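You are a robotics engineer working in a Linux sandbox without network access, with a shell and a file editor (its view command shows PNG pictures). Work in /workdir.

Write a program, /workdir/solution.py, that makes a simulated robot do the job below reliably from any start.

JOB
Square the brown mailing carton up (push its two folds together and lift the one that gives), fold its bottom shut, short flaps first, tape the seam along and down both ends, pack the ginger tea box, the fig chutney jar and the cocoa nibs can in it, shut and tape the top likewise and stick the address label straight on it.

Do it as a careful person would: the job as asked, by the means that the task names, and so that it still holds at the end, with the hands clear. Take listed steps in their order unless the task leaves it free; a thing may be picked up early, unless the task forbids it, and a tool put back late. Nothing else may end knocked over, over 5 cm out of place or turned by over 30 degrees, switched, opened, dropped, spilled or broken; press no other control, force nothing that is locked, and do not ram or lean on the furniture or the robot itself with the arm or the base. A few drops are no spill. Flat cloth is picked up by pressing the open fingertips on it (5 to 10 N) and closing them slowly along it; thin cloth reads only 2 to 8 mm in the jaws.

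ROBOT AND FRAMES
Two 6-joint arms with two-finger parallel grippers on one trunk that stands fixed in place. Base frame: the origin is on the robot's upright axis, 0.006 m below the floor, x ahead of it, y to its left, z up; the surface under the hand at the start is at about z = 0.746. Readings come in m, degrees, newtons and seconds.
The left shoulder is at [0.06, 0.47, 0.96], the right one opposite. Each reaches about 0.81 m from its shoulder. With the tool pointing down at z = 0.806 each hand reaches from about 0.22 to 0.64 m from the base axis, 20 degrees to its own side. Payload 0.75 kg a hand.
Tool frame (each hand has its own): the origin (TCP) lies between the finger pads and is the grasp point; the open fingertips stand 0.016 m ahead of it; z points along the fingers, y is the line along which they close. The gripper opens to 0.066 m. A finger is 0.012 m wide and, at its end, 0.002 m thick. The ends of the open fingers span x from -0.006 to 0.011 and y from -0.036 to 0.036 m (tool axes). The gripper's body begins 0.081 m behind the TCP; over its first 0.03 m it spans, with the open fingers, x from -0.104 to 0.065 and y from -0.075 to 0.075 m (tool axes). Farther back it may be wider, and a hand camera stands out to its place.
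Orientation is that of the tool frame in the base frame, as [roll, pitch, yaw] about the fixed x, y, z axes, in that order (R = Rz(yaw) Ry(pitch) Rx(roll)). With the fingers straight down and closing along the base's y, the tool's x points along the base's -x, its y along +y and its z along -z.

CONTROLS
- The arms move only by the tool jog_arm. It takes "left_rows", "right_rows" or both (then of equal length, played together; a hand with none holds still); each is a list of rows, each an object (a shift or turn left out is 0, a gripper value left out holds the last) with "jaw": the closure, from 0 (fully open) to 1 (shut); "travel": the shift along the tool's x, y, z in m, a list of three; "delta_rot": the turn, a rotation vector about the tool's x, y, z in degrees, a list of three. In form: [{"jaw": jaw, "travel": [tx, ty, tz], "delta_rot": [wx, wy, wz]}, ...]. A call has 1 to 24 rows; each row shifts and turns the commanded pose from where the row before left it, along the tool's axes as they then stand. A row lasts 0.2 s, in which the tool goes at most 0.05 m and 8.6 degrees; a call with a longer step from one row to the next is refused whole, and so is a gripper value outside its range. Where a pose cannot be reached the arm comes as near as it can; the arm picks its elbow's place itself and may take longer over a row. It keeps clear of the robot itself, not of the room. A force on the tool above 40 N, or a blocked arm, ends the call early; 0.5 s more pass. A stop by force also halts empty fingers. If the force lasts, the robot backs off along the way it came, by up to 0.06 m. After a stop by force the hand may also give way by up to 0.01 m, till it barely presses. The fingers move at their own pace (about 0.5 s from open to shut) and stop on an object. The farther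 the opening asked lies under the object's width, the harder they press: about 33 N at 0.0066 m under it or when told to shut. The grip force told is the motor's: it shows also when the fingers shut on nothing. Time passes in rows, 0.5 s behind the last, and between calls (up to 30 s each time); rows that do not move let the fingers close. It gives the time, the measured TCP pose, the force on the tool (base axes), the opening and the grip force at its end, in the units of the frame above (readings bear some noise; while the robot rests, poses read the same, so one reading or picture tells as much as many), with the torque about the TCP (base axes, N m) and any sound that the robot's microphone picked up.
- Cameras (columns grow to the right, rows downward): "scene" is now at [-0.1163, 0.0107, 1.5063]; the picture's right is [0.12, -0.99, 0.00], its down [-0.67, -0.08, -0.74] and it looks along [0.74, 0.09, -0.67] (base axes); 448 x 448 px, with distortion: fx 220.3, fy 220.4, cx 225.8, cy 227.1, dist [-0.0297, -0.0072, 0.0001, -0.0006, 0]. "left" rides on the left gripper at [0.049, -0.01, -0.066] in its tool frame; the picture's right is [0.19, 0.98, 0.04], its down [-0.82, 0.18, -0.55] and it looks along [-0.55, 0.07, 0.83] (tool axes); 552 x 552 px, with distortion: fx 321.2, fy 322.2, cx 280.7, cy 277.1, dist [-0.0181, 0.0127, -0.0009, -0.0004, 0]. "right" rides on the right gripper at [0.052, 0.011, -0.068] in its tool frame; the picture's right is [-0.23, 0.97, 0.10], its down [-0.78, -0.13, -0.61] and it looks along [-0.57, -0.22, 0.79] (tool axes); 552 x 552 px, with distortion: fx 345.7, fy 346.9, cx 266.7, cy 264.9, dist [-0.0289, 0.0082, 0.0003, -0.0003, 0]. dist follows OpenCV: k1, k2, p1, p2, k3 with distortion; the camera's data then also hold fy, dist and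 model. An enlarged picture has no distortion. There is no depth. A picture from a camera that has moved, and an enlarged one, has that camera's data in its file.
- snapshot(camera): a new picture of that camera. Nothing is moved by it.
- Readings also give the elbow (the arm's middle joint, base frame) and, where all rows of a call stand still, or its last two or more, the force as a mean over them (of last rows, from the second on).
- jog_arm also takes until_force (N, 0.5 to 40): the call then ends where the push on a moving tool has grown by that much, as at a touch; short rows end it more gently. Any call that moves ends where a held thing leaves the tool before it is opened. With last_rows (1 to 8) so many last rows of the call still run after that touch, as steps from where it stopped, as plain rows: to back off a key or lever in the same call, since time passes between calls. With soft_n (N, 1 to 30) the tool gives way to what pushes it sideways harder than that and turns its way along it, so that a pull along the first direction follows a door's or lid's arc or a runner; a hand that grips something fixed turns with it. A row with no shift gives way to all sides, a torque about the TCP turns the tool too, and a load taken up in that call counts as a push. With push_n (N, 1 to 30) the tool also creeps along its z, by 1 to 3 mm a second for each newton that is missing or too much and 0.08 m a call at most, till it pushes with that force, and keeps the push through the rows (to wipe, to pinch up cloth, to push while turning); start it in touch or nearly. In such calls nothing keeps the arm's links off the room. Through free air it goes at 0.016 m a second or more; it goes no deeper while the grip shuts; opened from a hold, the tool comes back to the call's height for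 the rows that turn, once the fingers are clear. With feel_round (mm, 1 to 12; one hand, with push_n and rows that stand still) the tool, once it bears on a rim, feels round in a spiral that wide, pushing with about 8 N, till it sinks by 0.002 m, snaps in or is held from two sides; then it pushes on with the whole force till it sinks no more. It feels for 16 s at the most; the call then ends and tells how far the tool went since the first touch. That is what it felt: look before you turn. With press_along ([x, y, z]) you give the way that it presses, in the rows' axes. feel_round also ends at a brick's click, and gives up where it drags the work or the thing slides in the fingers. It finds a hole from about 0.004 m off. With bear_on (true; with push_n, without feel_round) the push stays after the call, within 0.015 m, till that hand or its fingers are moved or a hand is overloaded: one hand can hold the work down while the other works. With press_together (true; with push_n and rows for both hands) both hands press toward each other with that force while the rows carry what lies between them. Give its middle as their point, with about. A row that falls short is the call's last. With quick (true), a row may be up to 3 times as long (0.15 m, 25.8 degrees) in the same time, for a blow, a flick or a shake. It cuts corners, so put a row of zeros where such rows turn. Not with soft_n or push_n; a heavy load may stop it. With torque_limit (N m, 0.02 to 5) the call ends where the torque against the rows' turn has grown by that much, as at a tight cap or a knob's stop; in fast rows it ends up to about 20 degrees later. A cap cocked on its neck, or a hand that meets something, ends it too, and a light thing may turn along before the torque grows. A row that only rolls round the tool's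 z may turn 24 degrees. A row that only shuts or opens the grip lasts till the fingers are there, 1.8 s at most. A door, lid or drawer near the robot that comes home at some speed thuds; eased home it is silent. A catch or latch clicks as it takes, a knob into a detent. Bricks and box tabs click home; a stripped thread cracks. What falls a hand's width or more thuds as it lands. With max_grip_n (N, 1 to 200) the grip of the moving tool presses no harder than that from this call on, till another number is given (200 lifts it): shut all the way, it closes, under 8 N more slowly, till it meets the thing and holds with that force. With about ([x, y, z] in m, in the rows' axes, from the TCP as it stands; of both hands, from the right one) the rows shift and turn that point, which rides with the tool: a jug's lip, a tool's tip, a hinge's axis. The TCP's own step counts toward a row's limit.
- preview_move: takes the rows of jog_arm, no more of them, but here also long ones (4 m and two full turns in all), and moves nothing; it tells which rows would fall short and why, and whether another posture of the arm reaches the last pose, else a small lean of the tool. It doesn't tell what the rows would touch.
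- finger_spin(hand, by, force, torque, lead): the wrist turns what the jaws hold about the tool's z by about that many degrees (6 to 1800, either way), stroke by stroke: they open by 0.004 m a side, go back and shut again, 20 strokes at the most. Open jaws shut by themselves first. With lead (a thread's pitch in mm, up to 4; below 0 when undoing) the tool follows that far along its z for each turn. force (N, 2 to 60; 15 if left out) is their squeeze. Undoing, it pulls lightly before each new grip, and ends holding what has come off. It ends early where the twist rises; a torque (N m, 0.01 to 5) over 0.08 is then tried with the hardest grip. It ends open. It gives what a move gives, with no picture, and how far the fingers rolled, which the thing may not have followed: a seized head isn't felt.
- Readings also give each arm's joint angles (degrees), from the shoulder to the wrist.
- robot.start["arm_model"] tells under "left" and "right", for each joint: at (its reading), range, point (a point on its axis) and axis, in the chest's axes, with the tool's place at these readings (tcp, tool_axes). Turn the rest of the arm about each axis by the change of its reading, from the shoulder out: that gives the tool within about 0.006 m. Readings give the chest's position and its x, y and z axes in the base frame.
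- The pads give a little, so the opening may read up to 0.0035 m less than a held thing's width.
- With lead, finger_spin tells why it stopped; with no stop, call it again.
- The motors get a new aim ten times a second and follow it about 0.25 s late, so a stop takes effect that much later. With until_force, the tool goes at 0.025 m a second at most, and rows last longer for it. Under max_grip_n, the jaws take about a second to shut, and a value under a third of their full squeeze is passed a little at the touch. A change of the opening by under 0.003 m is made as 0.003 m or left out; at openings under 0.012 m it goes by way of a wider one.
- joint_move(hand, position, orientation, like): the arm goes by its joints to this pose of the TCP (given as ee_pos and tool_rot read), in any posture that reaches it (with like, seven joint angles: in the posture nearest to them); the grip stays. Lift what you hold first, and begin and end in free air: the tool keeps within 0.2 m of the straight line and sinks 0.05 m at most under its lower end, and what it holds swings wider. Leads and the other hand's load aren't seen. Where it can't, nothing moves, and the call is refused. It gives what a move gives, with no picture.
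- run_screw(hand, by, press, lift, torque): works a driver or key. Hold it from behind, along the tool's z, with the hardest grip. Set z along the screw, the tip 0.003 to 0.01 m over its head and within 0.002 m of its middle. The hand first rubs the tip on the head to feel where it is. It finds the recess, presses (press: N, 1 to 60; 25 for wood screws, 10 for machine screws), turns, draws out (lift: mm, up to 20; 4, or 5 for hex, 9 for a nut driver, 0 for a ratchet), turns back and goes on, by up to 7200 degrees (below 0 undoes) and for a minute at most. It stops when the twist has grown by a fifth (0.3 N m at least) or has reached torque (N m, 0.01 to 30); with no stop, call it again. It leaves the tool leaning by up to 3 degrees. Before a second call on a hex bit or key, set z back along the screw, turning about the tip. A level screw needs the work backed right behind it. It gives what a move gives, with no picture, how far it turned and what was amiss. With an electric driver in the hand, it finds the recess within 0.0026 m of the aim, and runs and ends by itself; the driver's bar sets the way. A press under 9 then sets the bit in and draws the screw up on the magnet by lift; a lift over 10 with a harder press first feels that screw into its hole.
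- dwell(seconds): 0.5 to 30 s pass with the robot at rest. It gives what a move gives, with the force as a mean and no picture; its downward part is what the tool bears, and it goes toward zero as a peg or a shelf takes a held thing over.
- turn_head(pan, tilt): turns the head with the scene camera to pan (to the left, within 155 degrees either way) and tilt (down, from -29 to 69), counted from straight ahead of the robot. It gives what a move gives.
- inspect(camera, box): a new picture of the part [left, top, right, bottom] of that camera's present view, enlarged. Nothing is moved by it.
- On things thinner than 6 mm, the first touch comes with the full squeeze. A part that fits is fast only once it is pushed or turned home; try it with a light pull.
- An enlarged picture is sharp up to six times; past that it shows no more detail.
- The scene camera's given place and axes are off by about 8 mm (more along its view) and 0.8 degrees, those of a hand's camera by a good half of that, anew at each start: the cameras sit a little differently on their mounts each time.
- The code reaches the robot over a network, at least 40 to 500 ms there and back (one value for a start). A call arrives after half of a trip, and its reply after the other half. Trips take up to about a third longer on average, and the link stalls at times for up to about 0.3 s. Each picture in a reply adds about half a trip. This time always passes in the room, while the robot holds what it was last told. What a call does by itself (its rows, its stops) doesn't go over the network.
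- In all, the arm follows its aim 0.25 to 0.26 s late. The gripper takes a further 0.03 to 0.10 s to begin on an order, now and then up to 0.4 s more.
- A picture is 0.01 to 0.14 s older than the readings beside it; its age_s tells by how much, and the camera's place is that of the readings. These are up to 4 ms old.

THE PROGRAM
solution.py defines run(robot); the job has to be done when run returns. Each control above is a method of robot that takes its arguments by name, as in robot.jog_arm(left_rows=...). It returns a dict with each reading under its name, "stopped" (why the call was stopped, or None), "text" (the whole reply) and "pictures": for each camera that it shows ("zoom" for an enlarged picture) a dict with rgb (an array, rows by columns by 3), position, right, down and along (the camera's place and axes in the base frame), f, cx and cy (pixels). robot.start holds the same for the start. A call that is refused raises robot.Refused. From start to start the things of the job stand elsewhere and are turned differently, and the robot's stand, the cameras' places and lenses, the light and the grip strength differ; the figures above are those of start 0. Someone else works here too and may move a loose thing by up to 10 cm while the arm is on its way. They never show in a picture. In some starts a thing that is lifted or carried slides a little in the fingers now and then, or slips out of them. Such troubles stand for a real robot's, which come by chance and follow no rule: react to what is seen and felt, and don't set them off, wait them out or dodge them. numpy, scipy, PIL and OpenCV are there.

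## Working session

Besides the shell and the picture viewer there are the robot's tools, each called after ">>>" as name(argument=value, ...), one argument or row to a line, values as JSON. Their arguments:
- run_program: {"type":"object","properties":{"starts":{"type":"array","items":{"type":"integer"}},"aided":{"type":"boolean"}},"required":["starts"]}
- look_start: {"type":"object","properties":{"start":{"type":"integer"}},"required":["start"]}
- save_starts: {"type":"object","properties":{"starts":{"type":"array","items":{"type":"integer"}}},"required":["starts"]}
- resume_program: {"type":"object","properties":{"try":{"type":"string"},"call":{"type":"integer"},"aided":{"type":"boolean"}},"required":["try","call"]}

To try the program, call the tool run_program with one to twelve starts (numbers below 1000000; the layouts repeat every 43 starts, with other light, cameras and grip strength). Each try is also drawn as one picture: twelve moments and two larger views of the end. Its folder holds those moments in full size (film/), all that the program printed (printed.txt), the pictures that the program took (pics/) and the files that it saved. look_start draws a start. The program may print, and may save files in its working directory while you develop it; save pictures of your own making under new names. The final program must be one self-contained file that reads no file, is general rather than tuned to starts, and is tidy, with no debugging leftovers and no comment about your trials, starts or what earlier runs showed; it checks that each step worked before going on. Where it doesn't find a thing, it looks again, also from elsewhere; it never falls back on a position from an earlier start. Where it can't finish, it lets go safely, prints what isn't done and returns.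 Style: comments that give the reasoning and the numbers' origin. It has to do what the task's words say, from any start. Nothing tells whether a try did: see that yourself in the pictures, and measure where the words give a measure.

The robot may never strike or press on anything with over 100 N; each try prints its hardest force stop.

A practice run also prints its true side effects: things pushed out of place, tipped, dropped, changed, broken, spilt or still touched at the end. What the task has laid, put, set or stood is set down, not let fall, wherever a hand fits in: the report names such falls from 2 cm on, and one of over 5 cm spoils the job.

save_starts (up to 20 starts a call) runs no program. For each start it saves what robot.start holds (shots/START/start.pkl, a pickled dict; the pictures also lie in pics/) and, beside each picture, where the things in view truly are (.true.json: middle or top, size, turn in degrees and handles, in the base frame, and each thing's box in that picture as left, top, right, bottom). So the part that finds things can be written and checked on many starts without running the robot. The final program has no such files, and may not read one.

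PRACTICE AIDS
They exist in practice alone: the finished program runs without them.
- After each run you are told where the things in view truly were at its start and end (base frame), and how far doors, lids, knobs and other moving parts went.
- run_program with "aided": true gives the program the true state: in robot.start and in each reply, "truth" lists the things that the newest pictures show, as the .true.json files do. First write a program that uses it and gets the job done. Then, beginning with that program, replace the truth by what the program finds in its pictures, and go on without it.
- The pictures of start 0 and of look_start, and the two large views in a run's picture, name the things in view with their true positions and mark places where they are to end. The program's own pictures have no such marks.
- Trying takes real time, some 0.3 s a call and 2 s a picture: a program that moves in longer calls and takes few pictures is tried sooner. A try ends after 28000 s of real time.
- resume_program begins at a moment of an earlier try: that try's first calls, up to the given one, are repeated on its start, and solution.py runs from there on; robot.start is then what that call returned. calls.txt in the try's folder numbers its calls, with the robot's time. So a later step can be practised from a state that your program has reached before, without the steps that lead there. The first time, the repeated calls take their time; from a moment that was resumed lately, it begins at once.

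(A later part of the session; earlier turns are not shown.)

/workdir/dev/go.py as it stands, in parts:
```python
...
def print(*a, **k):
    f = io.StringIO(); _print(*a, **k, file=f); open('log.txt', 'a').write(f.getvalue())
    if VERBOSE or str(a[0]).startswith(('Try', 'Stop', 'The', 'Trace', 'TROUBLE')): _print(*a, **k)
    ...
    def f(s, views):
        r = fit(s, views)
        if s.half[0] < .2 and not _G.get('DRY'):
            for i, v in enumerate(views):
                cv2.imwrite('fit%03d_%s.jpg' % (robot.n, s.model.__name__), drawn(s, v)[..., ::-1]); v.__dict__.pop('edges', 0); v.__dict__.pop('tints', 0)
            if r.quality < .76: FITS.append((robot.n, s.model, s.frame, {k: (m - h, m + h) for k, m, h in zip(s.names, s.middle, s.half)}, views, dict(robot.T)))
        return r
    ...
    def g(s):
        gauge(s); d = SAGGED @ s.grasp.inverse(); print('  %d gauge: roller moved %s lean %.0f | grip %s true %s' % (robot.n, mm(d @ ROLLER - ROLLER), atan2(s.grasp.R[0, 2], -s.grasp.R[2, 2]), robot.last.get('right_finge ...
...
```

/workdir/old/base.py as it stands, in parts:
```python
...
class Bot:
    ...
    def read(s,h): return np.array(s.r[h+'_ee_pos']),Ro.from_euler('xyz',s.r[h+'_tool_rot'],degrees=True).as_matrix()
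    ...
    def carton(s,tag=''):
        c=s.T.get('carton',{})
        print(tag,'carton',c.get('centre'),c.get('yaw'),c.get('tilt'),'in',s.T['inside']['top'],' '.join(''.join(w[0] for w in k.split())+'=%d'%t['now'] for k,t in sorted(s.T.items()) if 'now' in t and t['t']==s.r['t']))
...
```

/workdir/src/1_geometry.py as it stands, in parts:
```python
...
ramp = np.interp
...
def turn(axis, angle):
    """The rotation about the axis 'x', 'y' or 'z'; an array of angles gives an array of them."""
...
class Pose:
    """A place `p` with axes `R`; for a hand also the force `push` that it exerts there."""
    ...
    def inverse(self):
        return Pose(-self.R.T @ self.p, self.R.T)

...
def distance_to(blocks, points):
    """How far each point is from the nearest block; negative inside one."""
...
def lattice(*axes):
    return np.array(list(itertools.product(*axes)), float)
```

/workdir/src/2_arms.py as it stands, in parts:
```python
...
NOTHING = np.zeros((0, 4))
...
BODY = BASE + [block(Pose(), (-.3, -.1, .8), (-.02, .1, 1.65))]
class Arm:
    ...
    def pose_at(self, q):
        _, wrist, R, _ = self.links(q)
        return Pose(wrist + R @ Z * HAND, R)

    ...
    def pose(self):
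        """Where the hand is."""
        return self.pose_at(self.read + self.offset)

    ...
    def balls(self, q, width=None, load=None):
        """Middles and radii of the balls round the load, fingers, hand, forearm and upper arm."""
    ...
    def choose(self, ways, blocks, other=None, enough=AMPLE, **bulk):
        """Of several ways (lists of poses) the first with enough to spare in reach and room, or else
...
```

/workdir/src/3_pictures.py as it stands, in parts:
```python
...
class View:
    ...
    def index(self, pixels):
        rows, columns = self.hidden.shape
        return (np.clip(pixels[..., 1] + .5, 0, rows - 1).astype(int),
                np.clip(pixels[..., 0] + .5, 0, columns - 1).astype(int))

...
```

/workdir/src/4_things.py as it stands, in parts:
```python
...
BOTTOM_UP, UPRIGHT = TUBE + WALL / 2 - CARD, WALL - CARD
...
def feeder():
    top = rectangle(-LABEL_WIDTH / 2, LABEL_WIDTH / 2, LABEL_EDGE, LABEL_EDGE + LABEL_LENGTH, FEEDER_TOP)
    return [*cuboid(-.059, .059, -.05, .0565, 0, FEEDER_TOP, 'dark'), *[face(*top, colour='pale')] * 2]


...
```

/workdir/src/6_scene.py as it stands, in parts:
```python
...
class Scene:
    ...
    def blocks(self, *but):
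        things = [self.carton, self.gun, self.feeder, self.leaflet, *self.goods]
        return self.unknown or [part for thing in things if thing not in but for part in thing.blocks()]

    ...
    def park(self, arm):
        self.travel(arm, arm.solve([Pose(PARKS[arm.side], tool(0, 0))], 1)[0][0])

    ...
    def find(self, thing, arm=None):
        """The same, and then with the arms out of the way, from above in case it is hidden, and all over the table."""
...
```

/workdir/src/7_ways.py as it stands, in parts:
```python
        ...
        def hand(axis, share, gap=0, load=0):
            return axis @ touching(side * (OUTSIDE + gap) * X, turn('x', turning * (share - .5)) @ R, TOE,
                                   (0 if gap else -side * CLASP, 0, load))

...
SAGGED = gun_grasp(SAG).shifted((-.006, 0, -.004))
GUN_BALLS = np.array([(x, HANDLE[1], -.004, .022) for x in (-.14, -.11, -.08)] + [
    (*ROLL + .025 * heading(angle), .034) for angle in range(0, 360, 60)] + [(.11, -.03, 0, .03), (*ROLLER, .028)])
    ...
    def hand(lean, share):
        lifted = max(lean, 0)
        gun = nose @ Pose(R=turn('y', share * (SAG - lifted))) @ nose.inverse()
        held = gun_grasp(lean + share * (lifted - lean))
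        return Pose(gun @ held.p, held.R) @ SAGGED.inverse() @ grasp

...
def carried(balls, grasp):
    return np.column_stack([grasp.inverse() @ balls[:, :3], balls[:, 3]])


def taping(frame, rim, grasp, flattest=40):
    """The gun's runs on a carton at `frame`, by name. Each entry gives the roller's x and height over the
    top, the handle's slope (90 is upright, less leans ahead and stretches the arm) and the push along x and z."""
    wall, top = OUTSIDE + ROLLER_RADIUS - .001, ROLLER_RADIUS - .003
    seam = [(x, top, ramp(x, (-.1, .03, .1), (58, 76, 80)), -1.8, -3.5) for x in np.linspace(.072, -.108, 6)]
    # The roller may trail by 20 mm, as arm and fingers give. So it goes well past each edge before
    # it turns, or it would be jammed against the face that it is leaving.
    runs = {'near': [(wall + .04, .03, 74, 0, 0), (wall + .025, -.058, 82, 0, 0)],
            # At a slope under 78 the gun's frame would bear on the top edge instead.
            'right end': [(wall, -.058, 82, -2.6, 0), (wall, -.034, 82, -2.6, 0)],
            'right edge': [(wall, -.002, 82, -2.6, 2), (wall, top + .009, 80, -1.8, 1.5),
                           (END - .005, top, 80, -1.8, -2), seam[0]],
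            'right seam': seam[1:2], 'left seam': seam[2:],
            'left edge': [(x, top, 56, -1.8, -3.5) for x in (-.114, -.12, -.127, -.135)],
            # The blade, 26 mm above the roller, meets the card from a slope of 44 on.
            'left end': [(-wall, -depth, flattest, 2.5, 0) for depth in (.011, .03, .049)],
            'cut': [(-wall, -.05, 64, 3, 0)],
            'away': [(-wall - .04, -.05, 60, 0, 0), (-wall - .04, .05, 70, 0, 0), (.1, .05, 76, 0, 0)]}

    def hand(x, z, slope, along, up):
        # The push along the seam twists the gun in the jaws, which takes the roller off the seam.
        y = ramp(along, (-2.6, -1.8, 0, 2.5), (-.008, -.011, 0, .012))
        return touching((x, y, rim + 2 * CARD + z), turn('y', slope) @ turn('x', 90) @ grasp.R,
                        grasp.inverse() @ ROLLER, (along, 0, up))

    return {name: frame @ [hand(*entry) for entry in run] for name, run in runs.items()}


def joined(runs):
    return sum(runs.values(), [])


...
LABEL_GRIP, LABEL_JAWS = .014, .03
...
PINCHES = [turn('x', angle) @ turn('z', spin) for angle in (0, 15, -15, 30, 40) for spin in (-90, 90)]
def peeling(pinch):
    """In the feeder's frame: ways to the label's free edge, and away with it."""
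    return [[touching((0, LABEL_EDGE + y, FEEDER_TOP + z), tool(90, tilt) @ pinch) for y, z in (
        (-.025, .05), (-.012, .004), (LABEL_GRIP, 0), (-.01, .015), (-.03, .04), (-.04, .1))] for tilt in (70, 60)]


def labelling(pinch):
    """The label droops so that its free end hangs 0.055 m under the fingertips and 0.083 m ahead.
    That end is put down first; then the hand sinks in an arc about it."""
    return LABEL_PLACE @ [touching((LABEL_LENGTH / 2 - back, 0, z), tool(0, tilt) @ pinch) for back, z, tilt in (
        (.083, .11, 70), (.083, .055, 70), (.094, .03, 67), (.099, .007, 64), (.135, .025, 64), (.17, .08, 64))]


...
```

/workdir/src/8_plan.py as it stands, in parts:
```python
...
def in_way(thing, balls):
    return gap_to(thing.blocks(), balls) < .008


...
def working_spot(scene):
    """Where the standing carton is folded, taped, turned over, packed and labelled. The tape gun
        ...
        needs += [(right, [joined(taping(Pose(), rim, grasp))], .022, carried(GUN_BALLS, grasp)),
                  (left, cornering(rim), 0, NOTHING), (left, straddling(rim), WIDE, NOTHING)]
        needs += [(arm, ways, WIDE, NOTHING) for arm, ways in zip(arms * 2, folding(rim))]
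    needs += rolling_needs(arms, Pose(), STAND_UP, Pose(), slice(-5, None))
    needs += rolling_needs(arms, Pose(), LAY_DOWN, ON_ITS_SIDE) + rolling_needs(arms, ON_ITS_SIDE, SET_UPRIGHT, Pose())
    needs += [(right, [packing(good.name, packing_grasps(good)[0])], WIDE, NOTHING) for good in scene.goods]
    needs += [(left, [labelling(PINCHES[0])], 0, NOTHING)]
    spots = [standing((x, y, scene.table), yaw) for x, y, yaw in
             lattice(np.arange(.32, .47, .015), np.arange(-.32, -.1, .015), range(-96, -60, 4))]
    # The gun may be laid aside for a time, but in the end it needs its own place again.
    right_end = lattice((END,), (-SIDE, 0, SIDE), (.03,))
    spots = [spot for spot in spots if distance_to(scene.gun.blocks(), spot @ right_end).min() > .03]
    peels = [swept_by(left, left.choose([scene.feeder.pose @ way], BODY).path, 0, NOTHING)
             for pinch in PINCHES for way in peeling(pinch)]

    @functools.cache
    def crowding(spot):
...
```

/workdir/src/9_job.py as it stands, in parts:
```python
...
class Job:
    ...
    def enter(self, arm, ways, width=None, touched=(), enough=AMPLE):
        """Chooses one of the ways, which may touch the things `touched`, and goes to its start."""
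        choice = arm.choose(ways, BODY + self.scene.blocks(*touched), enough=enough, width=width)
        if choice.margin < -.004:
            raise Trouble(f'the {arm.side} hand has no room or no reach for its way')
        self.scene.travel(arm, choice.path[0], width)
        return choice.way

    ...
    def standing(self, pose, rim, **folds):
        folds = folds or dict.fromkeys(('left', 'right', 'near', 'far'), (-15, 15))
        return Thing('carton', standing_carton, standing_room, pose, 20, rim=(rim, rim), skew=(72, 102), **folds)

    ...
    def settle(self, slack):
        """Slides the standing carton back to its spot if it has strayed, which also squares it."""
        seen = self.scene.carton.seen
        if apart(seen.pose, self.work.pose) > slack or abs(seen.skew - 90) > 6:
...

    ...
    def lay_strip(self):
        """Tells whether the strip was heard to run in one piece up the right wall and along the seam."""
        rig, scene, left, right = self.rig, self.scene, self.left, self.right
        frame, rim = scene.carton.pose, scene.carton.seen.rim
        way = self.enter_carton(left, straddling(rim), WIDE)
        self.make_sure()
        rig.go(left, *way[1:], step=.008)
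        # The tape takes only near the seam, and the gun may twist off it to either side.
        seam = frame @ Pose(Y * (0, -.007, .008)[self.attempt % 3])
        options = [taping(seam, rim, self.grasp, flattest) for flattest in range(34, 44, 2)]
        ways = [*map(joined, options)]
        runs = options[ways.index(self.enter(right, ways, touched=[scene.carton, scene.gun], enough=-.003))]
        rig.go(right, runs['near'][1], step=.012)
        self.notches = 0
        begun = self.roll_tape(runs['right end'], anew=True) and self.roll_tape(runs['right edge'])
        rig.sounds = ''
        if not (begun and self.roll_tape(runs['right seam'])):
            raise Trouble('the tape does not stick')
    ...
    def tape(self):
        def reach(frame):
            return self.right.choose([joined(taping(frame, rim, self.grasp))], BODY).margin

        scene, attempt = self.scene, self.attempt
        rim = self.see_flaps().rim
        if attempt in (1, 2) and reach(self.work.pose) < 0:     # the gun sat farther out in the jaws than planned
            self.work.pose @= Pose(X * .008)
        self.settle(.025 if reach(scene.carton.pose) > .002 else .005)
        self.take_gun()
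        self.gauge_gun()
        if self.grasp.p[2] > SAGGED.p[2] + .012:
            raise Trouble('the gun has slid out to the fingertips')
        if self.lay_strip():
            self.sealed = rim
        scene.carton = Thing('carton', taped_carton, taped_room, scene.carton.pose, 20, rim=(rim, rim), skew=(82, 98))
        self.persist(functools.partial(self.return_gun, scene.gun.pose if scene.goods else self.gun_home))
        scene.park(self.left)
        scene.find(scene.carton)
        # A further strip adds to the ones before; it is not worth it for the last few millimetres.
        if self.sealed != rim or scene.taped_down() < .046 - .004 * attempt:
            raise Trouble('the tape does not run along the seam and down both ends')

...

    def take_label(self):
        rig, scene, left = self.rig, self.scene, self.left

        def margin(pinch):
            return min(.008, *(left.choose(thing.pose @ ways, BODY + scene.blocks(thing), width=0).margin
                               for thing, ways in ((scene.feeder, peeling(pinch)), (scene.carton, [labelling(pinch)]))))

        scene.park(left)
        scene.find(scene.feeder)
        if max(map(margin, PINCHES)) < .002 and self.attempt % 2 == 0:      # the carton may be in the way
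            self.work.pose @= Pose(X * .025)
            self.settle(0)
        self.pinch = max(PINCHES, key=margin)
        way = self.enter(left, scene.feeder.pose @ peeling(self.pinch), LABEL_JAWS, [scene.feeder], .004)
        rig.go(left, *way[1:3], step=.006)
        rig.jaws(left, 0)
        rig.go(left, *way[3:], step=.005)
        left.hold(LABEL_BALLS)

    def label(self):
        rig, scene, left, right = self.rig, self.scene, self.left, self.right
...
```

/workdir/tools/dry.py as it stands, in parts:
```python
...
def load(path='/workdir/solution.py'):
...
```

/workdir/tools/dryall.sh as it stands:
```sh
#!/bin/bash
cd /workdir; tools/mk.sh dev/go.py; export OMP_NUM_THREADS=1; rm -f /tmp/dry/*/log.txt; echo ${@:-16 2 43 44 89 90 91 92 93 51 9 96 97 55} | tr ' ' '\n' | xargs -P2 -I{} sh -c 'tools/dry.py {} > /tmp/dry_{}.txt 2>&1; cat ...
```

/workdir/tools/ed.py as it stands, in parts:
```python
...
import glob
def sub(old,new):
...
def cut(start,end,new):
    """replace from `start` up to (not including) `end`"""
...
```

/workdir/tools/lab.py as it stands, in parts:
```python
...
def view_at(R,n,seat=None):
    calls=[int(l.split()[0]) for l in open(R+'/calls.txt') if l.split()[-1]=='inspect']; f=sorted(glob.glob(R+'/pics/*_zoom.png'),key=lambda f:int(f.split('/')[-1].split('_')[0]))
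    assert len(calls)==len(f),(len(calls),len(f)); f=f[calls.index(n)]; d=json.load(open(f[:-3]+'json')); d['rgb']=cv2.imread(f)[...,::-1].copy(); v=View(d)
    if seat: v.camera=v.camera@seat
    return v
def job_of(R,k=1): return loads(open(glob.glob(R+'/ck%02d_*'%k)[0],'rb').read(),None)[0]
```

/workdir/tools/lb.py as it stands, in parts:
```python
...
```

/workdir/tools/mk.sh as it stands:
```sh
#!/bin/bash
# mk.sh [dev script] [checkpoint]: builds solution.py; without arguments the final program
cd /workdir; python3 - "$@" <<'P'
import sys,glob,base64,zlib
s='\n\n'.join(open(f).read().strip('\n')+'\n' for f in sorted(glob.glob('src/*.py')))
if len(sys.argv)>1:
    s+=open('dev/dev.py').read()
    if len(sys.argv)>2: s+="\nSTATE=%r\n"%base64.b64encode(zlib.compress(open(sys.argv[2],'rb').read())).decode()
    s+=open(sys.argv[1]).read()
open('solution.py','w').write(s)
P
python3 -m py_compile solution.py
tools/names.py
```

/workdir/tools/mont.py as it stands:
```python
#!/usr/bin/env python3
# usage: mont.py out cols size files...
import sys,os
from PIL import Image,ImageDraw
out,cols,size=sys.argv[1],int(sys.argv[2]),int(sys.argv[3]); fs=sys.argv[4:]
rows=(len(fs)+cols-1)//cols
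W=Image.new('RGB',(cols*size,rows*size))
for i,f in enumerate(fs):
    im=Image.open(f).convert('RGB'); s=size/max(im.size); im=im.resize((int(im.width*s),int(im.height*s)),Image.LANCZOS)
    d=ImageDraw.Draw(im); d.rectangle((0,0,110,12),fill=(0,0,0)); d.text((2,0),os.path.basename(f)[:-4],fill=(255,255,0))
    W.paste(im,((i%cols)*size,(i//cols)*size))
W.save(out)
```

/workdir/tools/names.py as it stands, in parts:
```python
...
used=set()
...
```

View /tmp/m.png

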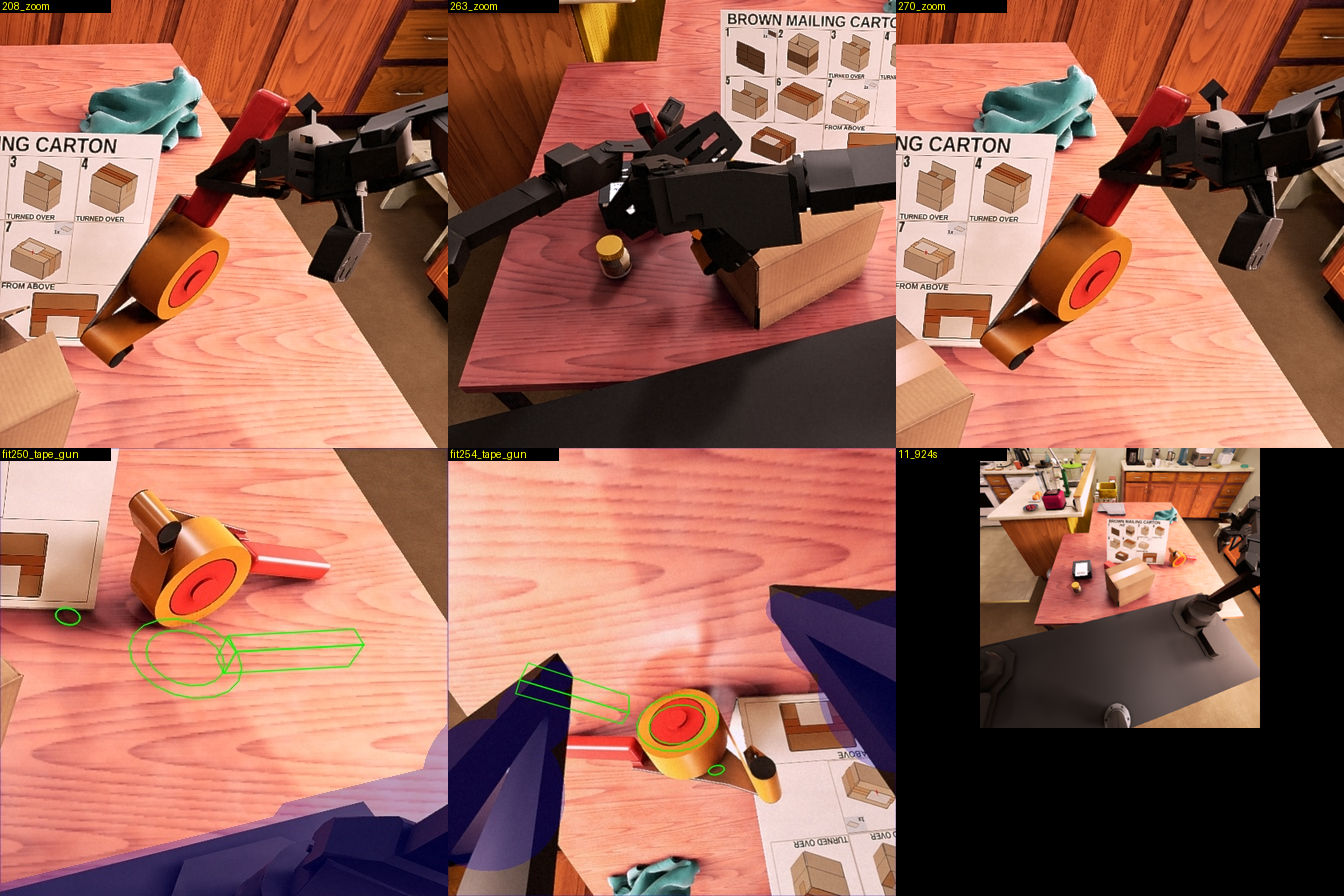

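```bash
cd /workdir && cat > tools/left.py <<'E'
#!/usr/bin/env python3
import glob,re,sys
for R in sorted(glob.glob('/workdir/runs/%s*'%sys.argv[1])):
    o=''; snd=''; fl='0'
    for l in open(R+'/log.txt'):
        if l.startswith('== '): st=l.split()[1]
        if 'gauge:' in l and '<' not in o: g=re.sub(' +',',',l.split('moved [')[1].split(']')[0].strip()); fl='0'
        if 'enter right' in l and 'lay_strip' in l: fl=l.split('#')[1][0]
        if 'heard' in l: snd+=l.split('heard:')[1].replace('rip','r').replace('snap','S').replace(', ','').strip()
        elif ' rolled ' in l:
            if o: o+=' |'+snd+l.split('harder ')[1].split()[0]
            snd=''
        elif l.startswith('      at '):
            v=lambda k:[int(x) for x in l.split(k+' [')[1].split(']')[0].split()]
            r,w=v('roller'),v('wall'); at='s%s g%d y%d'%(l.split('slope')[1].split()[0],w[0]-r[0]-12,r[1])
        elif ' felt ' in l: o+=' %s<%s %s>'%(snd,at,l.split()[-1]); snd=''
        elif 'taped down' in l: print(R[-3:],st,g,'#'+fl,o,'=>',l.split()[-1][3:]); o=''
E
chmod +x tools/left.py; tools/left.py 113_
```

```text
216 4 -1,0,5 #0  r<s36 g5 y-13 3.4> <s36 g5 y-13 2.0> <s35 g3 y-13 4.3> r<s35 g5 y-14 3.5> |S2 => 60
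216 11 -1,0,10 #0  r<s38 g1 y-7 1.5> <s37 g-1 y-8 0.8> <s38 g0 y-7 1.7> r<s38 g-1 y-8 2.7> <s37 g-2 y-11 1.0> Sr<s37 g-2 y-9 2.4> |rS0 => 60
219 4 0,0,-15 #2  <s40 g0 y-1 1.5> <s40 g1 y-3 1.1> <s39 g-1 y-2 2.2> <s39 g-2 y-4 2.6> <s39 g-3 y-4 0.2> <s39 g-4 y-6 2.0> r<s39 g-4 y-8 2.1> r<s40 g-4 y-8 1.1> <s39 g-6 y-10 1.9> |S0 => 60
219 11 1,0,-3 #0  r<s35 g3 y-13 2.4> r<s35 g4 y-13 1.7> Sr<s35 g3 y-12 1.6> |rS1 => 60
221 4 -2,0,-9 #0  r<s38 g0 y-12 2.5> <s37 g-1 y-11 0.8> r<s37 g0 y-12 3.1> <s37 g-1 y-12 1.3> <s37 g-2 y-15 3.1> <s37 g-2 y-16 3.5> <s37 g-4 y-16 2.8> <s37 g-4 y-16 4.3> |S0 => 60
221 11 0,0,-5 #0  r<s38 g0 y-2 2.4> r<s38 g0 y0 1.8> Sr<s38 g0 y1 2.0> |rS0 => 60
223 4 -2,0,-23 #0  <s37 g3 y-8 2.4> r<s36 g1 y-7 4.0> <s35 g1 y-8 1.3> <s35 g1 y-8 3.2> <s35 g0 y-7 3.8> r<s35 g-1 y-9 2.7> |S0 => 60
223 11 -2,0,-16 #0  <s36 g1 y-16 3.6> <s35 g1 y-14 1.7> r<s36 g2 y-17 3.2> <s35 g0 y-17 1.5> <s35 g0 y-17 3.8> |S4 |rSr0 |rr0 |r0 |rr0 |rr0 |r0 |None Sr<s36 g3 y-21 4.9> r<s35 g3 y-21 3.0> Sr<s35 g3 y-22 2.2> |rS4 |rSr0 |rrr0 |r0 |rr0 |rr0 |rr0 |r0 rr<s35 g3 y-2 5.1> r<s34 g3 y-2 4.0> rSr<s35 g4 y-1 4.3> |S0 => 60
225 4 1,0,-9 #0  r<s36 g1 y-3 1.9> r<s36 g2 y-3 1.1> <s36 g1 y-2 2.7> r<s36 g0 y-3 1.3> |S0 => 60
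225 11 -1,0,7 #0  r<s37 g2 y-19 0.9> <s37 g2 y-18 2.6> r<s37 g2 y-25 1.4> <s36 g0 y-24 1.7> Sr<s37 g1 y-25 4.0> |rS0 => 60
228 4 1,0,-5 #3  <s42 g0 y2 2.2> <s41 g-1 y1 3.0> <s42 g0 y4 1.6> <s41 g-1 y3 2.6> <s41 g-2 y2 3.6> <s41 g-4 y1 2.3> <s42 g-2 y-1 3.7> |S0 => 20
228 4 1,0,9 #1  r<s38 g2 y4 1.8> <s38 g2 y1 0.7> <s38 g2 y5 2.9> <s37 g1 y4 3.7> r<s37 g1 y1 1.6> |S0 => 60
228 11 -3,0,-3 #0  rr<s35 g3 y-1 3.1> r<s35 g3 y-2 2.4> rSr<s35 g3 y-2 2.8> |S0 => 60
231 4 -7,0,-4 #0  r<s38 g0 y-12 2.5> <s38 g1 y-13 1.5> r<s37 g0 y-15 3.6> <s37 g-1 y-16 1.8> <s37 g-1 y-16 3.5> <s37 g-2 y-17 3.7> |S0 => 60
231 11 -7,0,-6 #0  r<s38 g2 y-10 2.7> r<s37 g1 y-10 1.9> <s37 g0 y-10 1.3> Sr<s37 g1 y-11 2.3> |rS0 => 60
233 4 1,0,13 #0  r<s37 g5 y-15 4.1> r<s35 g2 y-14 3.3> r<s36 g3 y-14 3.2> |S1 => 60
233 11 -11,0,3 #0  rr<s38 g4 y5 6.0> r<s37 g2 y5 3.7> Sr<s37 g2 y5 4.0> |rS3 => 60
234 4 -3,0,-11 #2  <s39 g1 y-9 1.2> r<s39 g1 y-8 2.0> r<s39 g1 y-11 1.2> r<s39 g0 y-12 2.1> |S0 => 60
234 11 0,0,-4 #1  r<s37 g4 y-8 3.5> r<s36 g5 y-9 2.4> r<s37 g5 y-9 2.1> |SrS0 => 60
```

```bash
cd /workdir && cat > tools/seam.py <<'E'
#!/usr/bin/env python3
import glob,re,sys
for R in sorted(glob.glob('/workdir/runs/%s*'%sys.argv[1])):
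    o=[]; snd=''
    for l in open(R+'/log.txt'):
        if l.startswith('== '): st=l.split()[1]
        if 'gauge:' in l:
            if o: print(R[-3:],st.rjust(2),g.ljust(12),' '.join(x.ljust(13) for x in o))
            o=[]; snd=''; g=re.sub(' +',',',l.split('moved [')[1].split(']')[0].strip())+' s'+l.split('side')[1].split()[0]
        elif 'heard' in l: snd+=l.split('heard:')[1].replace('rip','r').replace('snap','S').replace(', ','').strip()
        elif ' rolled ' in l:
            n=l.split('harder ')[1].split()[0].replace('None','X').replace('0',''); r=l.split('roller [')[1].split(']')[0].split()
            o.append('%s%s %s,%s'%(snd,n,r[0],r[1])); snd=''
E
chmod +x tools/seam.py; tools/seam.py 113_; grep -n -B7 -A3 "TROUBLE" runs/113_start221/log.txt | grep -v "Trying" | cut -c1-150
```

```text
216  4 -1,0,5 s-1   rr2 128,4     rrr2 69,-5    r2 31,-5      r2 0,-3       r2 -34,-5     rr2 -70,-2    r2 -120,-6    rrS2 -137,-24
216 11 -1,0,10 s-3  rSr 131,-3    rrr 70,2      r 34,2        rr -2,2       rr -38,1      rr -74,0      r -122,-7     rrSrrS -139,-4
219  4 0,0,-15 s1   r 121,-1      rr 58,0       r 22,-3       rr -17,-4     rr -53,-3     rr -87,-3     r -140,-14    rrS -145,-1  
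219 11 1,0,-3 s-1   r1 122,5      Srr1 63,6     r1 23,0       rr1 -10,-2    r1 -42,-3     rr1 -79,-3    r1 -116,-6    rrSrrS1 -148,-12
221  4 -2,0,-9 s3   r 124,-3      rrr 61,-3     r 25,-3       rr -13,-6     rr -47,-10    rr -83,-10    r -132,-20    rrS -148,-18 
221 11 0,0,-5 s1    rSr 125,-6    rrr 62,0      r 24,0        rr -11,-2     rr -49,-7     rr -81,-9     r -139,-17    rrSrrS -140,5
222  4 11,0,-10 s0  r1 125,10     Srrr1 54,15   r1 19,15      rr1 -14,15    r1 -37,14     rr1 -68,13    r1 -104,13    SrX -144,11  
223  4 -2,0,-23 s3  r 123,-10     rrr 58,-10    r 22,-12      rr -16,-10    rr -49,-12    rr -85,-15    r -137,-25    rrS -139,-3  
223 11 -2,0,-16 s-1 rSr 125,-12   rrr 60,-9     r 22,-10      rr -13,-12    r -53,-16     X -91,-13     S4 -154,-26   rS4 -137,-22 
223 11 0,0,-5 s-2   rSr 125,-13   rr 115,-6     r 58,-7       rr 18,-6      rr -20,-8     r -59,-9      X -101,-8     SrrSrrS4 -126,-24
223 11 3,0,-10 s-1  rSr 125,-3    rrr 58,0      r 23,-4       rr -18,-3     rr -53,-5     rr -87,-4     r -136,-13    rrrrSrS -138,-1
225  4 1,0,-9 s-0   r 123,-5      rr 59,-8      r 20,-8       rr -16,-6     rr -52,-8     rr -87,-10    r -137,-17    rrrS -135,2  
225 11 -1,0,7 s-4   rSr 123,-5    rrrr 70,-2    r 35,-3       rr -3,-3      rrr -43,-2    r -76,-4      rr -128,-10   rrSrrS -144,-22
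228  4 1,0,-5 s-2   r 121,2       rrr 61,4      r 24,-4       rr -17,-4     rr -52,-2     rr -86,-4     r -138,-10    S -140,5     
228  4 0,0,-1 s-3   X 120,-3     
228  4 1,0,9 s-5    r 121,13      rrr 66,6      r 28,7        rr -10,5      rr -46,4      rr -82,3      r -135,3      rrS -140,8   
228 11 -3,0,-3 s-3  rSr 120,3     rrr 57,2      r 23,1        rr -15,0      rr -51,3      rr -87,2      r -136,-10    rrrrSrS -144,-4
231  4 -7,0,-4 s-0  r 123,0       rrr 58,1      r 22,1        rr -17,-1     rr -49,-4     rr -85,-8     r -135,-19    rrS -143,-19 
231 11 -7,0,-6 s-2  rSr 122,0     rrr 59,8      r 24,8        rr -15,6      rr -49,-4     rr -82,-8     r -113,-9     rrSrrS -141,-13
233  4 1,0,13 s-4   rr1 124,0     rr1 65,-6     r1 28,-5      rr1 -7,-5     rr1 -47,-2    rr1 -82,-1    r1 -132,-10   rrrS1 -136,-19
233 11 -11,0,3 s-2  rSr3 124,13   r3 116,13     r3 67,16      rr3 27,13     r3 -13,12     rr3 -51,14    r3 -90,12     rrrSrrS3 -149,-9
234  4 -3,0,-11 s-2 r 124,-8      rr 59,-11     r 23,-10      rr -15,-11    rr -49,-9     rr -87,-11    r -133,-17    rrrS -133,-7 
234 11 0,0,-4 s-4   rSr 127,-7    rrr 63,-4     r 25,-6       rr -13,-7     rr -48,-6     rr -85,-6     r -129,-14    rrrSrS -140,-10
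209-  428 taped down 0.060
210-== 12 stick the label on n=428 t=1108
211-  430 look feeder q0.85 (0.524 -0.043 -87) moved [0 0]  err [3 2] 1 
212-  430 enter left 0.001 #0 [-63.  40. 101. -37. -40. -80.] ['label', 'take_label']
213-  438 look feeder q0.62 (0.524 -0.041 -87) moved [0 1]  err [3 4] 1 
214-  440 look taped_carton q0.88 (0.383 -0.185 -75) moved [14 -8] skew=90.4
215-        true tilt 90 yaw -75.0 mid [ 0.38  -0.186  0.794] bbf=90 btf=90 bw=91 fbf=90 ftf=90 lbf=90 ltf=90 lw=89 rtf=90 rw=89
216:TROUBLE n=440 label make_sure: the carton has been moved
218-  448 enter left -0.001 #0 [-49.  64.  31. -76.  67. -14.] ['label', 'enter_carton']
219-  451 look feeder q0.71 (0.524 -0.042 -87) moved [0 0]  err [3 3] 1 
220:TROUBLE n=451 label: the label has stayed on the feeder
222-  459 look feeder q0.80 (0.525 -0.042 -87) moved [1 0]  err [4 3] 1 
223-  459 enter left 0.009 #0 [-67.  41.  95. 119.  43. 119.] ['label', 'take_label']
224-  472 look feeder q0.41 (0.533 -0.045 -87) moved [ 8 -2]  err [165 179] 79 
225-  474 look taped_carton q0.59 (0.363 -0.187 -67) moved [-20  -2] skew=90.1
226-        true tilt 90 yaw -65.0 mid [ 0.358 -0.188  0.794] bbf=90 btf=90 bw=91 fbf=90 ftf=90 lbf=90 ltf=90 lw=89 rtf=90 rw=89
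227-  475 look taped_carton q0.77 (0.362 -0.187 -64) moved [-22  -2] skew=90.1
228-        true tilt 90 yaw -65.0 mid [ 0.358 -0.188  0.794] bbf=90 btf=90 bw=91 fbf=90 ftf=90 lbf=90 ltf=90 lw=89 rtf=90 rw=89
229-  476 look taped_carton q0.82 (0.361 -0.187 -65) moved [-1  0] skew=89.8
230-        true tilt 90 yaw -65.0 mid [ 0.358 -0.188  0.794] bbf=90 btf=90 bw=91 fbf=90 ftf=90 lbf=90 ltf=90 lw=89 rtf=90 rw=89
231:TROUBLE n=476 label make_sure: the carton has been moved
233-  486 look feeder q0.38 (0.543 -0.040 -87) moved [19  3]  err [189 188] 68 
234-  488 look taped_carton q0.83 (0.361 -0.187 -64) moved [0 0] skew=90
```

```bash
cd /workdir && grep -B5 -A3 "harder None" runs/113_start223/log.txt | grep -v "true tilt" | cut -c1-130; awk '/== 12/,/The end/' runs/113_start221/log.txt | grep -v "true tilt" | sed -n '9,40p' | cut -c1-150;  tools/lb.py 113_start221 430 472 l
```

```text
  376 enter left 0.010 #3 [-45.  55.  63. -92.  55.  45.] ['lay_strip', 'enter_carton']
   TXT 380 heard: rip, rip
  381 rolled [-18  -4 120] harder 0 h[ 6 -3  3] slope 75 side 1 roller [-13 -12 117] wall [-111   -2] w22.0
   TXT 382 heard: rip
  383 rolled [-55  -4 119] harder 0 h[ 5 -2  2] slope 71 side -1 roller [-53 -16 116] wall [-111   -2] w22.0
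  389 rolled [-101    0  118] harder None h[ 5 -5  1] slope 65 side -1 roller [-91 -13 117] wall [-111   -2] w22.7
   TXT 390 heard: snap
  391 rolled [-148  -11   92] harder 4 h[6 0 1] slope 69 side -3 roller [-154  -26   83] wall [-110   -2] w21.8
      at h[ 6  0 -2] slope 36 side -6 roller [-123  -16   80] wall [-110   -2]
--
  457 rolled [-18  -9 119] harder 0 h[12 -7  6] slope 65 side 4 roller [ 18  -6 121] wall [-113   -3] w24.2
   TXT 458 heard: rip, rip
  459 rolled [-58 -10 116] harder 0 h[13 -7  6] slope 60 side 3 roller [-20  -8 122] wall [-113   -3] w24.2
   TXT 460 heard: rip
  461 rolled [-95 -11 113] harder 0 h[12 -8  5] slope 56 side 3 roller [-59  -9 121] wall [-113   -3] w24.2
  467 rolled [-138   -9  109] harder None h[12 -7  4] slope 53 side 3 roller [-101   -8  121] wall [-113   -3] w24.3
   TXT 470 heard: snap
   TXT 471 heard: rip
      at h[12 -3  3] slope 36 side -4 roller [-128  -21   77] wall [-113   -3]
  451 look feeder q0.71 (0.524 -0.042 -87) moved [0 0]  err [3 3] 1 
TROUBLE n=451 label: the label has stayed on the feeder
Trying again, as the label has stayed on the feeder.
  459 look feeder q0.80 (0.525 -0.042 -87) moved [1 0]  err [4 3] 1 
  459 enter left 0.009 #0 [-67.  41.  95. 119.  43. 119.] ['label', 'take_label']
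  472 look feeder q0.41 (0.533 -0.045 -87) moved [ 8 -2]  err [165 179] 79 
  474 look taped_carton q0.59 (0.363 -0.187 -67) moved [-20  -2] skew=90.1
  475 look taped_carton q0.77 (0.362 -0.187 -64) moved [-22  -2] skew=90.1
  476 look taped_carton q0.82 (0.361 -0.187 -65) moved [-1  0] skew=89.8
TROUBLE n=476 label make_sure: the carton has been moved
Trying again, as the carton has been moved.
  486 look feeder q0.38 (0.543 -0.040 -87) moved [19  3]  err [189 188] 68 
  488 look taped_carton q0.83 (0.361 -0.187 -64) moved [0 0] skew=90
  499 look taped_carton q0.83 (0.361 -0.184 -64) moved [0 2] skew=89.9
  500 look label q0.99 (0.343 -0.195 -65) moved [ 0 -2]  true [0.339, -0.195, 0.846] -155.0 [0.846, 0.847]
The end
431 l [-62  40 101 -39 -40 -80] [416 -48 865] off [ 1  1 -2] P [0 0 0] F [-4  9  4]
432 l [-58  46  93 -30 -42 -86] [455 -46 815] off [  3 -11  39] P [0 0 0] F [-15  16  23]
433 l [-58  49  93 -31 -42 -85] [455 -46 815] off [ 2 -5  8] P [0 0 0] F [-3  2  7]
435 l [-64  32 103 -47 -37 -72] [401 -48 915] off [ 0  0 -2] P [0 0 0] F [ 4 -8 -7]
437 l [-51  51  57 -86  55  -1] [ 341 -161  954] off [1 0 0] P [0 0 0] F [-11  14   2]
442 l [-49  45  59 -83  57  -5] [ 348 -142  998] off [ 1  0 -1] P [0 0 0] F [ 13 -16  -3]
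445 l [  1 -23 112  -3  90   2] [ 297  470 1044] off [1 0 0] P [0 0 0] F [ 9 -1  2]
450 l [-48  64  31 -78  67 -13] [ 357 -165  954] off [ 0 -1 -2] P [0 0 0] F [-15  17   2]
453 l [-47  59  32 -77  69 -17] [ 366 -149  998] off [ 0  0 -1] P [0 0 0] F [ 13 -16  -2]
455 l [  1 -23 112  -3  90   2] [ 297  470 1044] off [ 1 -1  0] P [0 0 0] F [ 9 -1  3]
458 l [  1 -23 113  -2  90   2] [ 297  470 1044] off [0 0 0] P [0 0 0] F [ 8 -1  3]
462 l [-67  41  95 117  42 119] [417 -48 865] off [ 0  0 -1] P [0 0 0] F [-4 10  4]
463 l [-62  50  89 125  42 113] [456 -46 815] off [ 1  1 -3] P [0 0 0] F [-6  9  5]
464 l [-62  50  88 126  42 113] [456 -46 815] off [ 3 -1  6] P [0 0 0] F [-9 11 11]
466 l [-69  34  96 110  42 127] [402 -49 915] off [-1  0 -2] P [0 0 0] F [  5 -11  -6]
471 l [-50  52  53 -82  54  -3] [ 357 -165  954] off [-2  0 -3] P [0 0 0] F [ 0 -2  4]
```

```bash
cd /workdir && cat > /tmp/a.py <<'E'
exec(open('/workdir/tools/lab.py').read())
R='/workdir/runs/113_start221'; job=job_of(R,12); sc=job.scene; l=job.left
L=[x for x in pickle.load(open(R+'/log.pkl','rb')) if x[1]=='left']
print(sc.carton.pose.p,sc.carton.pose.yaw)
for n,C in ((432,sc.carton.pose),*[(n,standing((.383,-.185,sc.table),-75)) for n in (462,463,466)]):
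    q=[x for x in L if x[0]==n][0][6]+l.offset; m,r=l.balls(q,.03,NOTHING); d=distance_to(sc.carton.blocks(C),m)[0]-r; i=np.argsort(d)[:3]; print(n,i,np.round(1000*d[i]),np.round(1000*(C.inverse()@m[0,i[0]])), np.round(l.pose_at(q).R,2).T.tolist())
for sh in ((0,0),(.012,0),(.025,0),(0,-.015),(0,-.03),(.012,-.02)):
    spot=sc.carton.pose@Pose((*sh,0)); others=BODY+sc.blocks(sc.feeder,sc.carton)
    print(sh,[(round(1000*l.choose(sc.feeder.pose@peeling(p),others+sc.carton.blocks(spot),width=LABEL_JAWS).margin),round(1000*l.choose(spot@[labelling(p)],others+sc.feeder.blocks(),width=0).margin)) for p in PINCHES])
E
python3 /tmp/a.py; python3 - <<'E'
import glob,os
o=[]
for R,ns in (('runs/113_start223',(383,389,461,467)),('runs/113_start221',(459,474))):
    calls=[int(l.split()[0]) for l in open(R+'/calls.txt') if l.split()[-1]=='inspect']; f=sorted(glob.glob(R+'/pics/*_zoom.png'),key=lambda f:int(f.split('/')[-1].split('_')[0])); o+=[f[calls.index(n)] for n in ns]
os.system('tools/mont.py /tmp/m.png 3 448 '+' '.join(o[:2]+glob.glob('runs/113_start223/fit41[5-9]_taped*')[:1]+glob.glob('runs/113_start223/fit49[0-9]_taped*')[:1]+o[4:]))
E
```

```text
[ 0.3697 -0.1767  0.7395] -66.80748784303219
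432 [13  3  2] [12. 16. 16.] [-144.   46.  111.] [[-0.57, -0.79, 0.22], [-0.34, -0.02, -0.94], [0.75, -0.61, -0.26]]
462 [0 1 2] [14. 19. 27.] [-128.   59.  111.] [[-0.42, -0.89, 0.17], [-0.34, -0.02, -0.94], [0.84, -0.46, -0.3]]
463 [13  1  6] [10. 12. 17.] [-142.    8.  112.] [[-0.42, -0.89, 0.17], [-0.34, -0.02, -0.94], [0.84, -0.46, -0.3]]
466 [0 1 2] [55. 55. 59.] [-131.   44.  161.] [[-0.42, -0.89, 0.17], [-0.34, -0.02, -0.94], [0.84, -0.46, -0.3]]
(0, 0) [(-22, 7), (-24, 6), (-7, 20), (-9, 20), (-33, 20), (-29, 20), (-2, 20), (-2, 20), (1, 20), (1, 20)]
(0.012, 0) [(-11, 4), (-13, 4), (1, 20), (3, 20), (-28, 20), (-29, 20), (7, 20), (7, 20), (7, 16), (7, 19)]
(0.025, 0) [(-3, 1), (0, 1), (5, 20), (12, 20), (-28, 20), (-29, 20), (19, 20), (19, 20), (20, 10), (20, 13)]
(0, -0.015) [(-21, 6), (-23, 6), (-4, 20), (-6, 20), (-31, 20), (-29, 20), (4, 20), (4, 20), (8, 20), (8, 20)]
(0, -0.03) [(-14, 7), (-16, 7), (1, 20), (0, 20), (-31, 20), (-29, 20), (7, 20), (14, 20), (18, 20), (19, 20)]
(0.012, -0.02) [(-9, 4), (-11, 4), (1, 20), (7, 20), (-28, 20), (-29, 20), (15, 20), (17, 20), (20, 19), (20, 20)]
```

View /tmp/m.png

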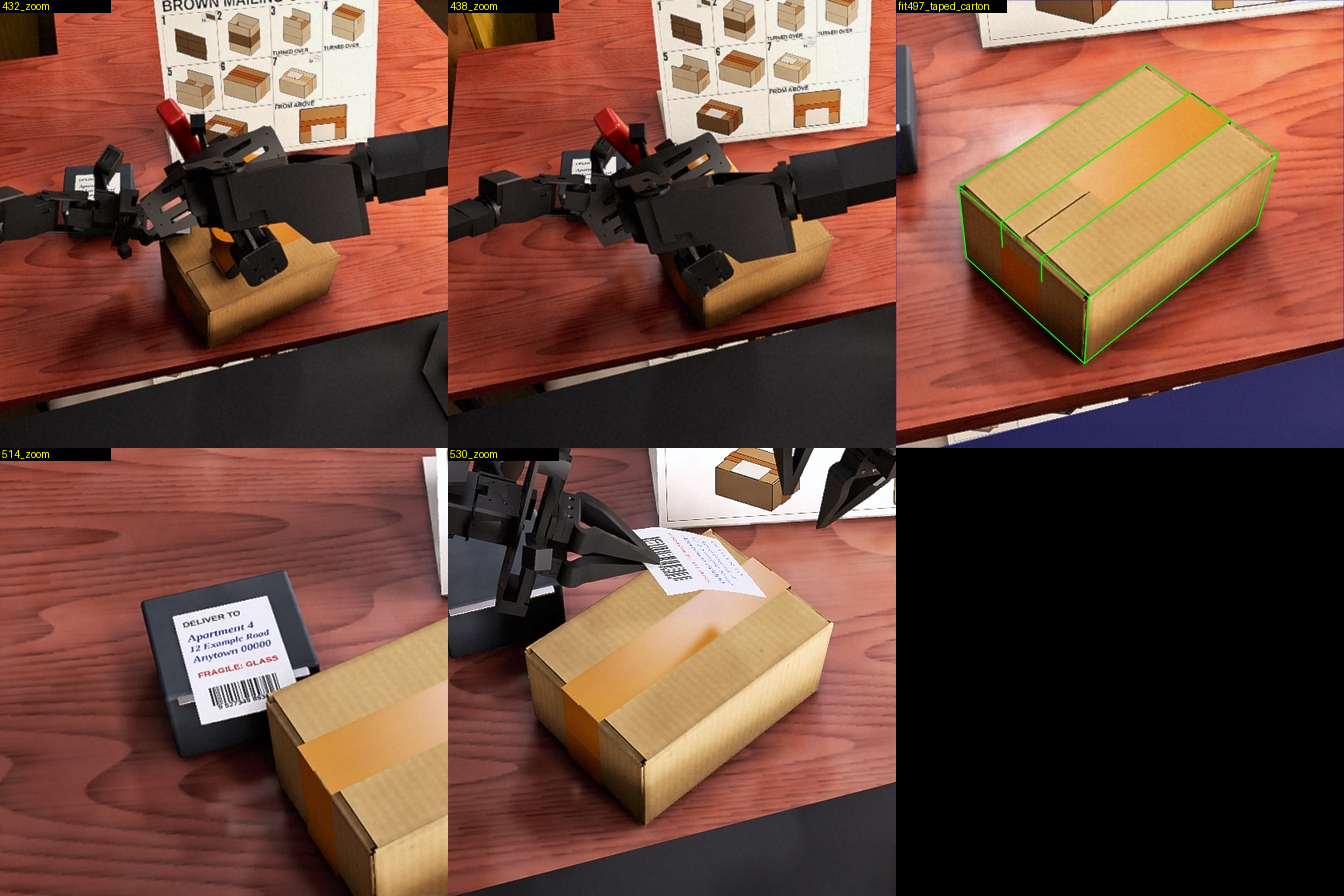

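```bash
cd /workdir && python3 - <<'E'
import sys; sys.path.insert(0,'tools')
from ed import *
sub("y = ramp(along, (-2.6, -1.8, 0, 2.5), (-.008, -.011, 0, .012))","y = ramp(along, (-2.6, -1.8, 0, 2.5), (-.007, -.009, 0, .017))")
sub("(0, -.007, .008)[self.attempt % 3]","(0, .007, -.007)[self.attempt % 3]")
sub("def taping(frame, rim, grasp, flattest=40):","def taping(frame, rim, grasp, slope=37):")
sub("""            # The blade, 26 mm above the roller, meets the card from a slope of 44 on.
            'left end': [(-wall, -depth, flattest, 2.5, 0) for depth in (.011, .03, .049)],""",
"""            # From a slope of 41 on, the blade keeps the roller off the card. The arm is at its
            # longest here, so it begins at `slope` and flattens as the wrist comes down.
            'left end': [(-wall, -.011 - .019 * k, max(34, slope - 2 * k), 2.5, 0) for k in range(3)],""")
sub("""    def hand(x, z, slope, along, up):""","""    def hand(x, z, angle, along, up):""")
sub("turn('y', slope) @ turn('x', 90) @ grasp.R,","turn('y', angle) @ turn('x', 90) @ grasp.R,")
sub("[taping(seam, rim, self.grasp, flattest) for flattest in range(34, 44, 2)]","[taping(seam, rim, self.grasp, slope) for slope in (34, 36, 38, 40)]")
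sub("reach(self.work.pose) < 0:     #","reach(self.work.pose) < -.004:     #")
sub("reach(scene.carton.pose) > .002 else","reach(scene.carton.pose) > 0 else")
sub("np.arange(-.32, -.1, .015), range(-96, -60, 4)","np.arange(-.29, -.12, .0075), range(-88, -60, 4)")
cut("    def take_label(self):","        way = self.enter(left, scene.feeder.pose",'''    def take_label(self):
        rig, scene, left = self.rig, self.scene, self.left
        carton, feeder = scene.carton, scene.feeder

        def margin(choice):
            spot, pinch = choice
            others = BODY + scene.blocks(carton, feeder)
            # The hand comes down past the carton's left end, and the lightest touch would shift it.
            take = left.choose(feeder.pose @ peeling(pinch), others + carton.blocks(spot @ Pose(X * -.008)), width=LABEL_JAWS)
            put = left.choose(spot @ [labelling(pinch)], others + feeder.blocks(), width=0)
            return min(.008, take.margin, put.margin) - .003 * (spot is not carton.pose)

        scene.park(left)
        scene.find(feeder)
        aside = [carton.pose @ Pose(shift) for shift in lattice((.012, .025), (0, -.02), (0,)) if self.attempt % 2 == 0]
        spot, self.pinch = max(itertools.product([carton.pose, *aside], PINCHES), key=margin)
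        if spot in aside:
            self.work.pose = spot
            self.settle(0)
''')
sub("self.enter(left, scene.feeder.pose @ peeling(self.pinch), LABEL_JAWS, [scene.feeder], .004)","self.enter(left, feeder.pose @ peeling(self.pinch), LABEL_JAWS, [feeder], .004)")
E
grep -n "def pose" -B1 -A3 src/4_things.py; tools/mk.sh dev/go.py; cat > /tmp/a.py <<'E'
exec(open('/workdir/tools/lab.py').read())
R=sys.argv[1]; job=job_of(R,1); sc=job.scene; t=time.time()
w=working_spot(sc); m=[round(1000*job.right.choose([joined(taping(w.pose,BOTTOM_UP,SAGGED,s))],BODY,width=.022,load=carried(GUN_BALLS,SAGGED)).margin) for s in (34,36,38,40)]
print(R[-3:],'%.3f %.3f %.0f m%.0f'%(*w.pose.p[:2],w.pose.yaw,1000*w.margin),m,'W'*int(in_way(sc.gun,w.balls)),'%.0fs'%(time.time()-t))
E
ls -d runs/110_* runs/111_* | OMP_NUM_THREADS=1 xargs -P 2 -n1 python3 /tmp/a.py | sort
```

```text
151-    @property
152:    def pose(self):
153-        return self.seen.pose
154-
155-    def blocks(self, pose=None):
172 0.395 -0.207 -72 m3 [4, 7, 11, 16] W 3s
173 0.350 -0.230 -76 m6 [14, 18, 20, 20]  5s
174 0.350 -0.222 -76 m8 [5, 9, 13, 18]  5s
175 0.350 -0.222 -76 m8 [4, 8, 12, 17] W 6s
176 0.380 -0.207 -72 m3 [6, 10, 14, 18]  4s
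177 0.350 -0.230 -76 m4 [13, 17, 20, 20]  6s
178 0.365 -0.177 -68 m3 [1, 5, 9, 13]  5s
179 0.350 -0.222 -76 m9 [8, 12, 16, 20]  5s
180 0.365 -0.222 -76 m6 [4, 8, 12, 17]  3s
181 0.365 -0.200 -72 m6 [1, 5, 9, 13]  4s
182 0.350 -0.222 -76 m9 [5, 9, 13, 18]  5s
183 0.380 -0.200 -72 m6 [1, 5, 9, 14]  6s
184 0.350 -0.222 -76 m9 [9, 14, 17, 20]  4s
185 0.350 -0.222 -76 m7 [2, 6, 10, 15]  5s
186 0.365 -0.200 -72 m6 [1, 5, 9, 14]  4s
187 0.350 -0.222 -76 m9 [3, 8, 12, 17]  5s
188 0.350 -0.222 -76 m9 [9, 14, 18, 20]  6s
189 0.365 -0.200 -72 m6 [0, 4, 9, 13] W 3s
190 0.380 -0.200 -72 m6 [1, 5, 9, 14] W 4s
191 0.350 -0.222 -76 m9 [7, 11, 15, 20] W 5s
```

```bash
cd /workdir && tools/mk.sh dev/go.py && tools/dryall.sh 16 97 9 92
```

```text
== dry 16: 334 calls, 42 pics, sim 950 s, cpu 17 s
== dry 97: 356 calls, 42 pics, sim 973 s, cpu 18 s
== dry 92: 363 calls, 40 pics, sim 940 s, cpu 15 s
== dry 9: 363 calls, 46 pics, sim 998 s, cpu 16 s
```

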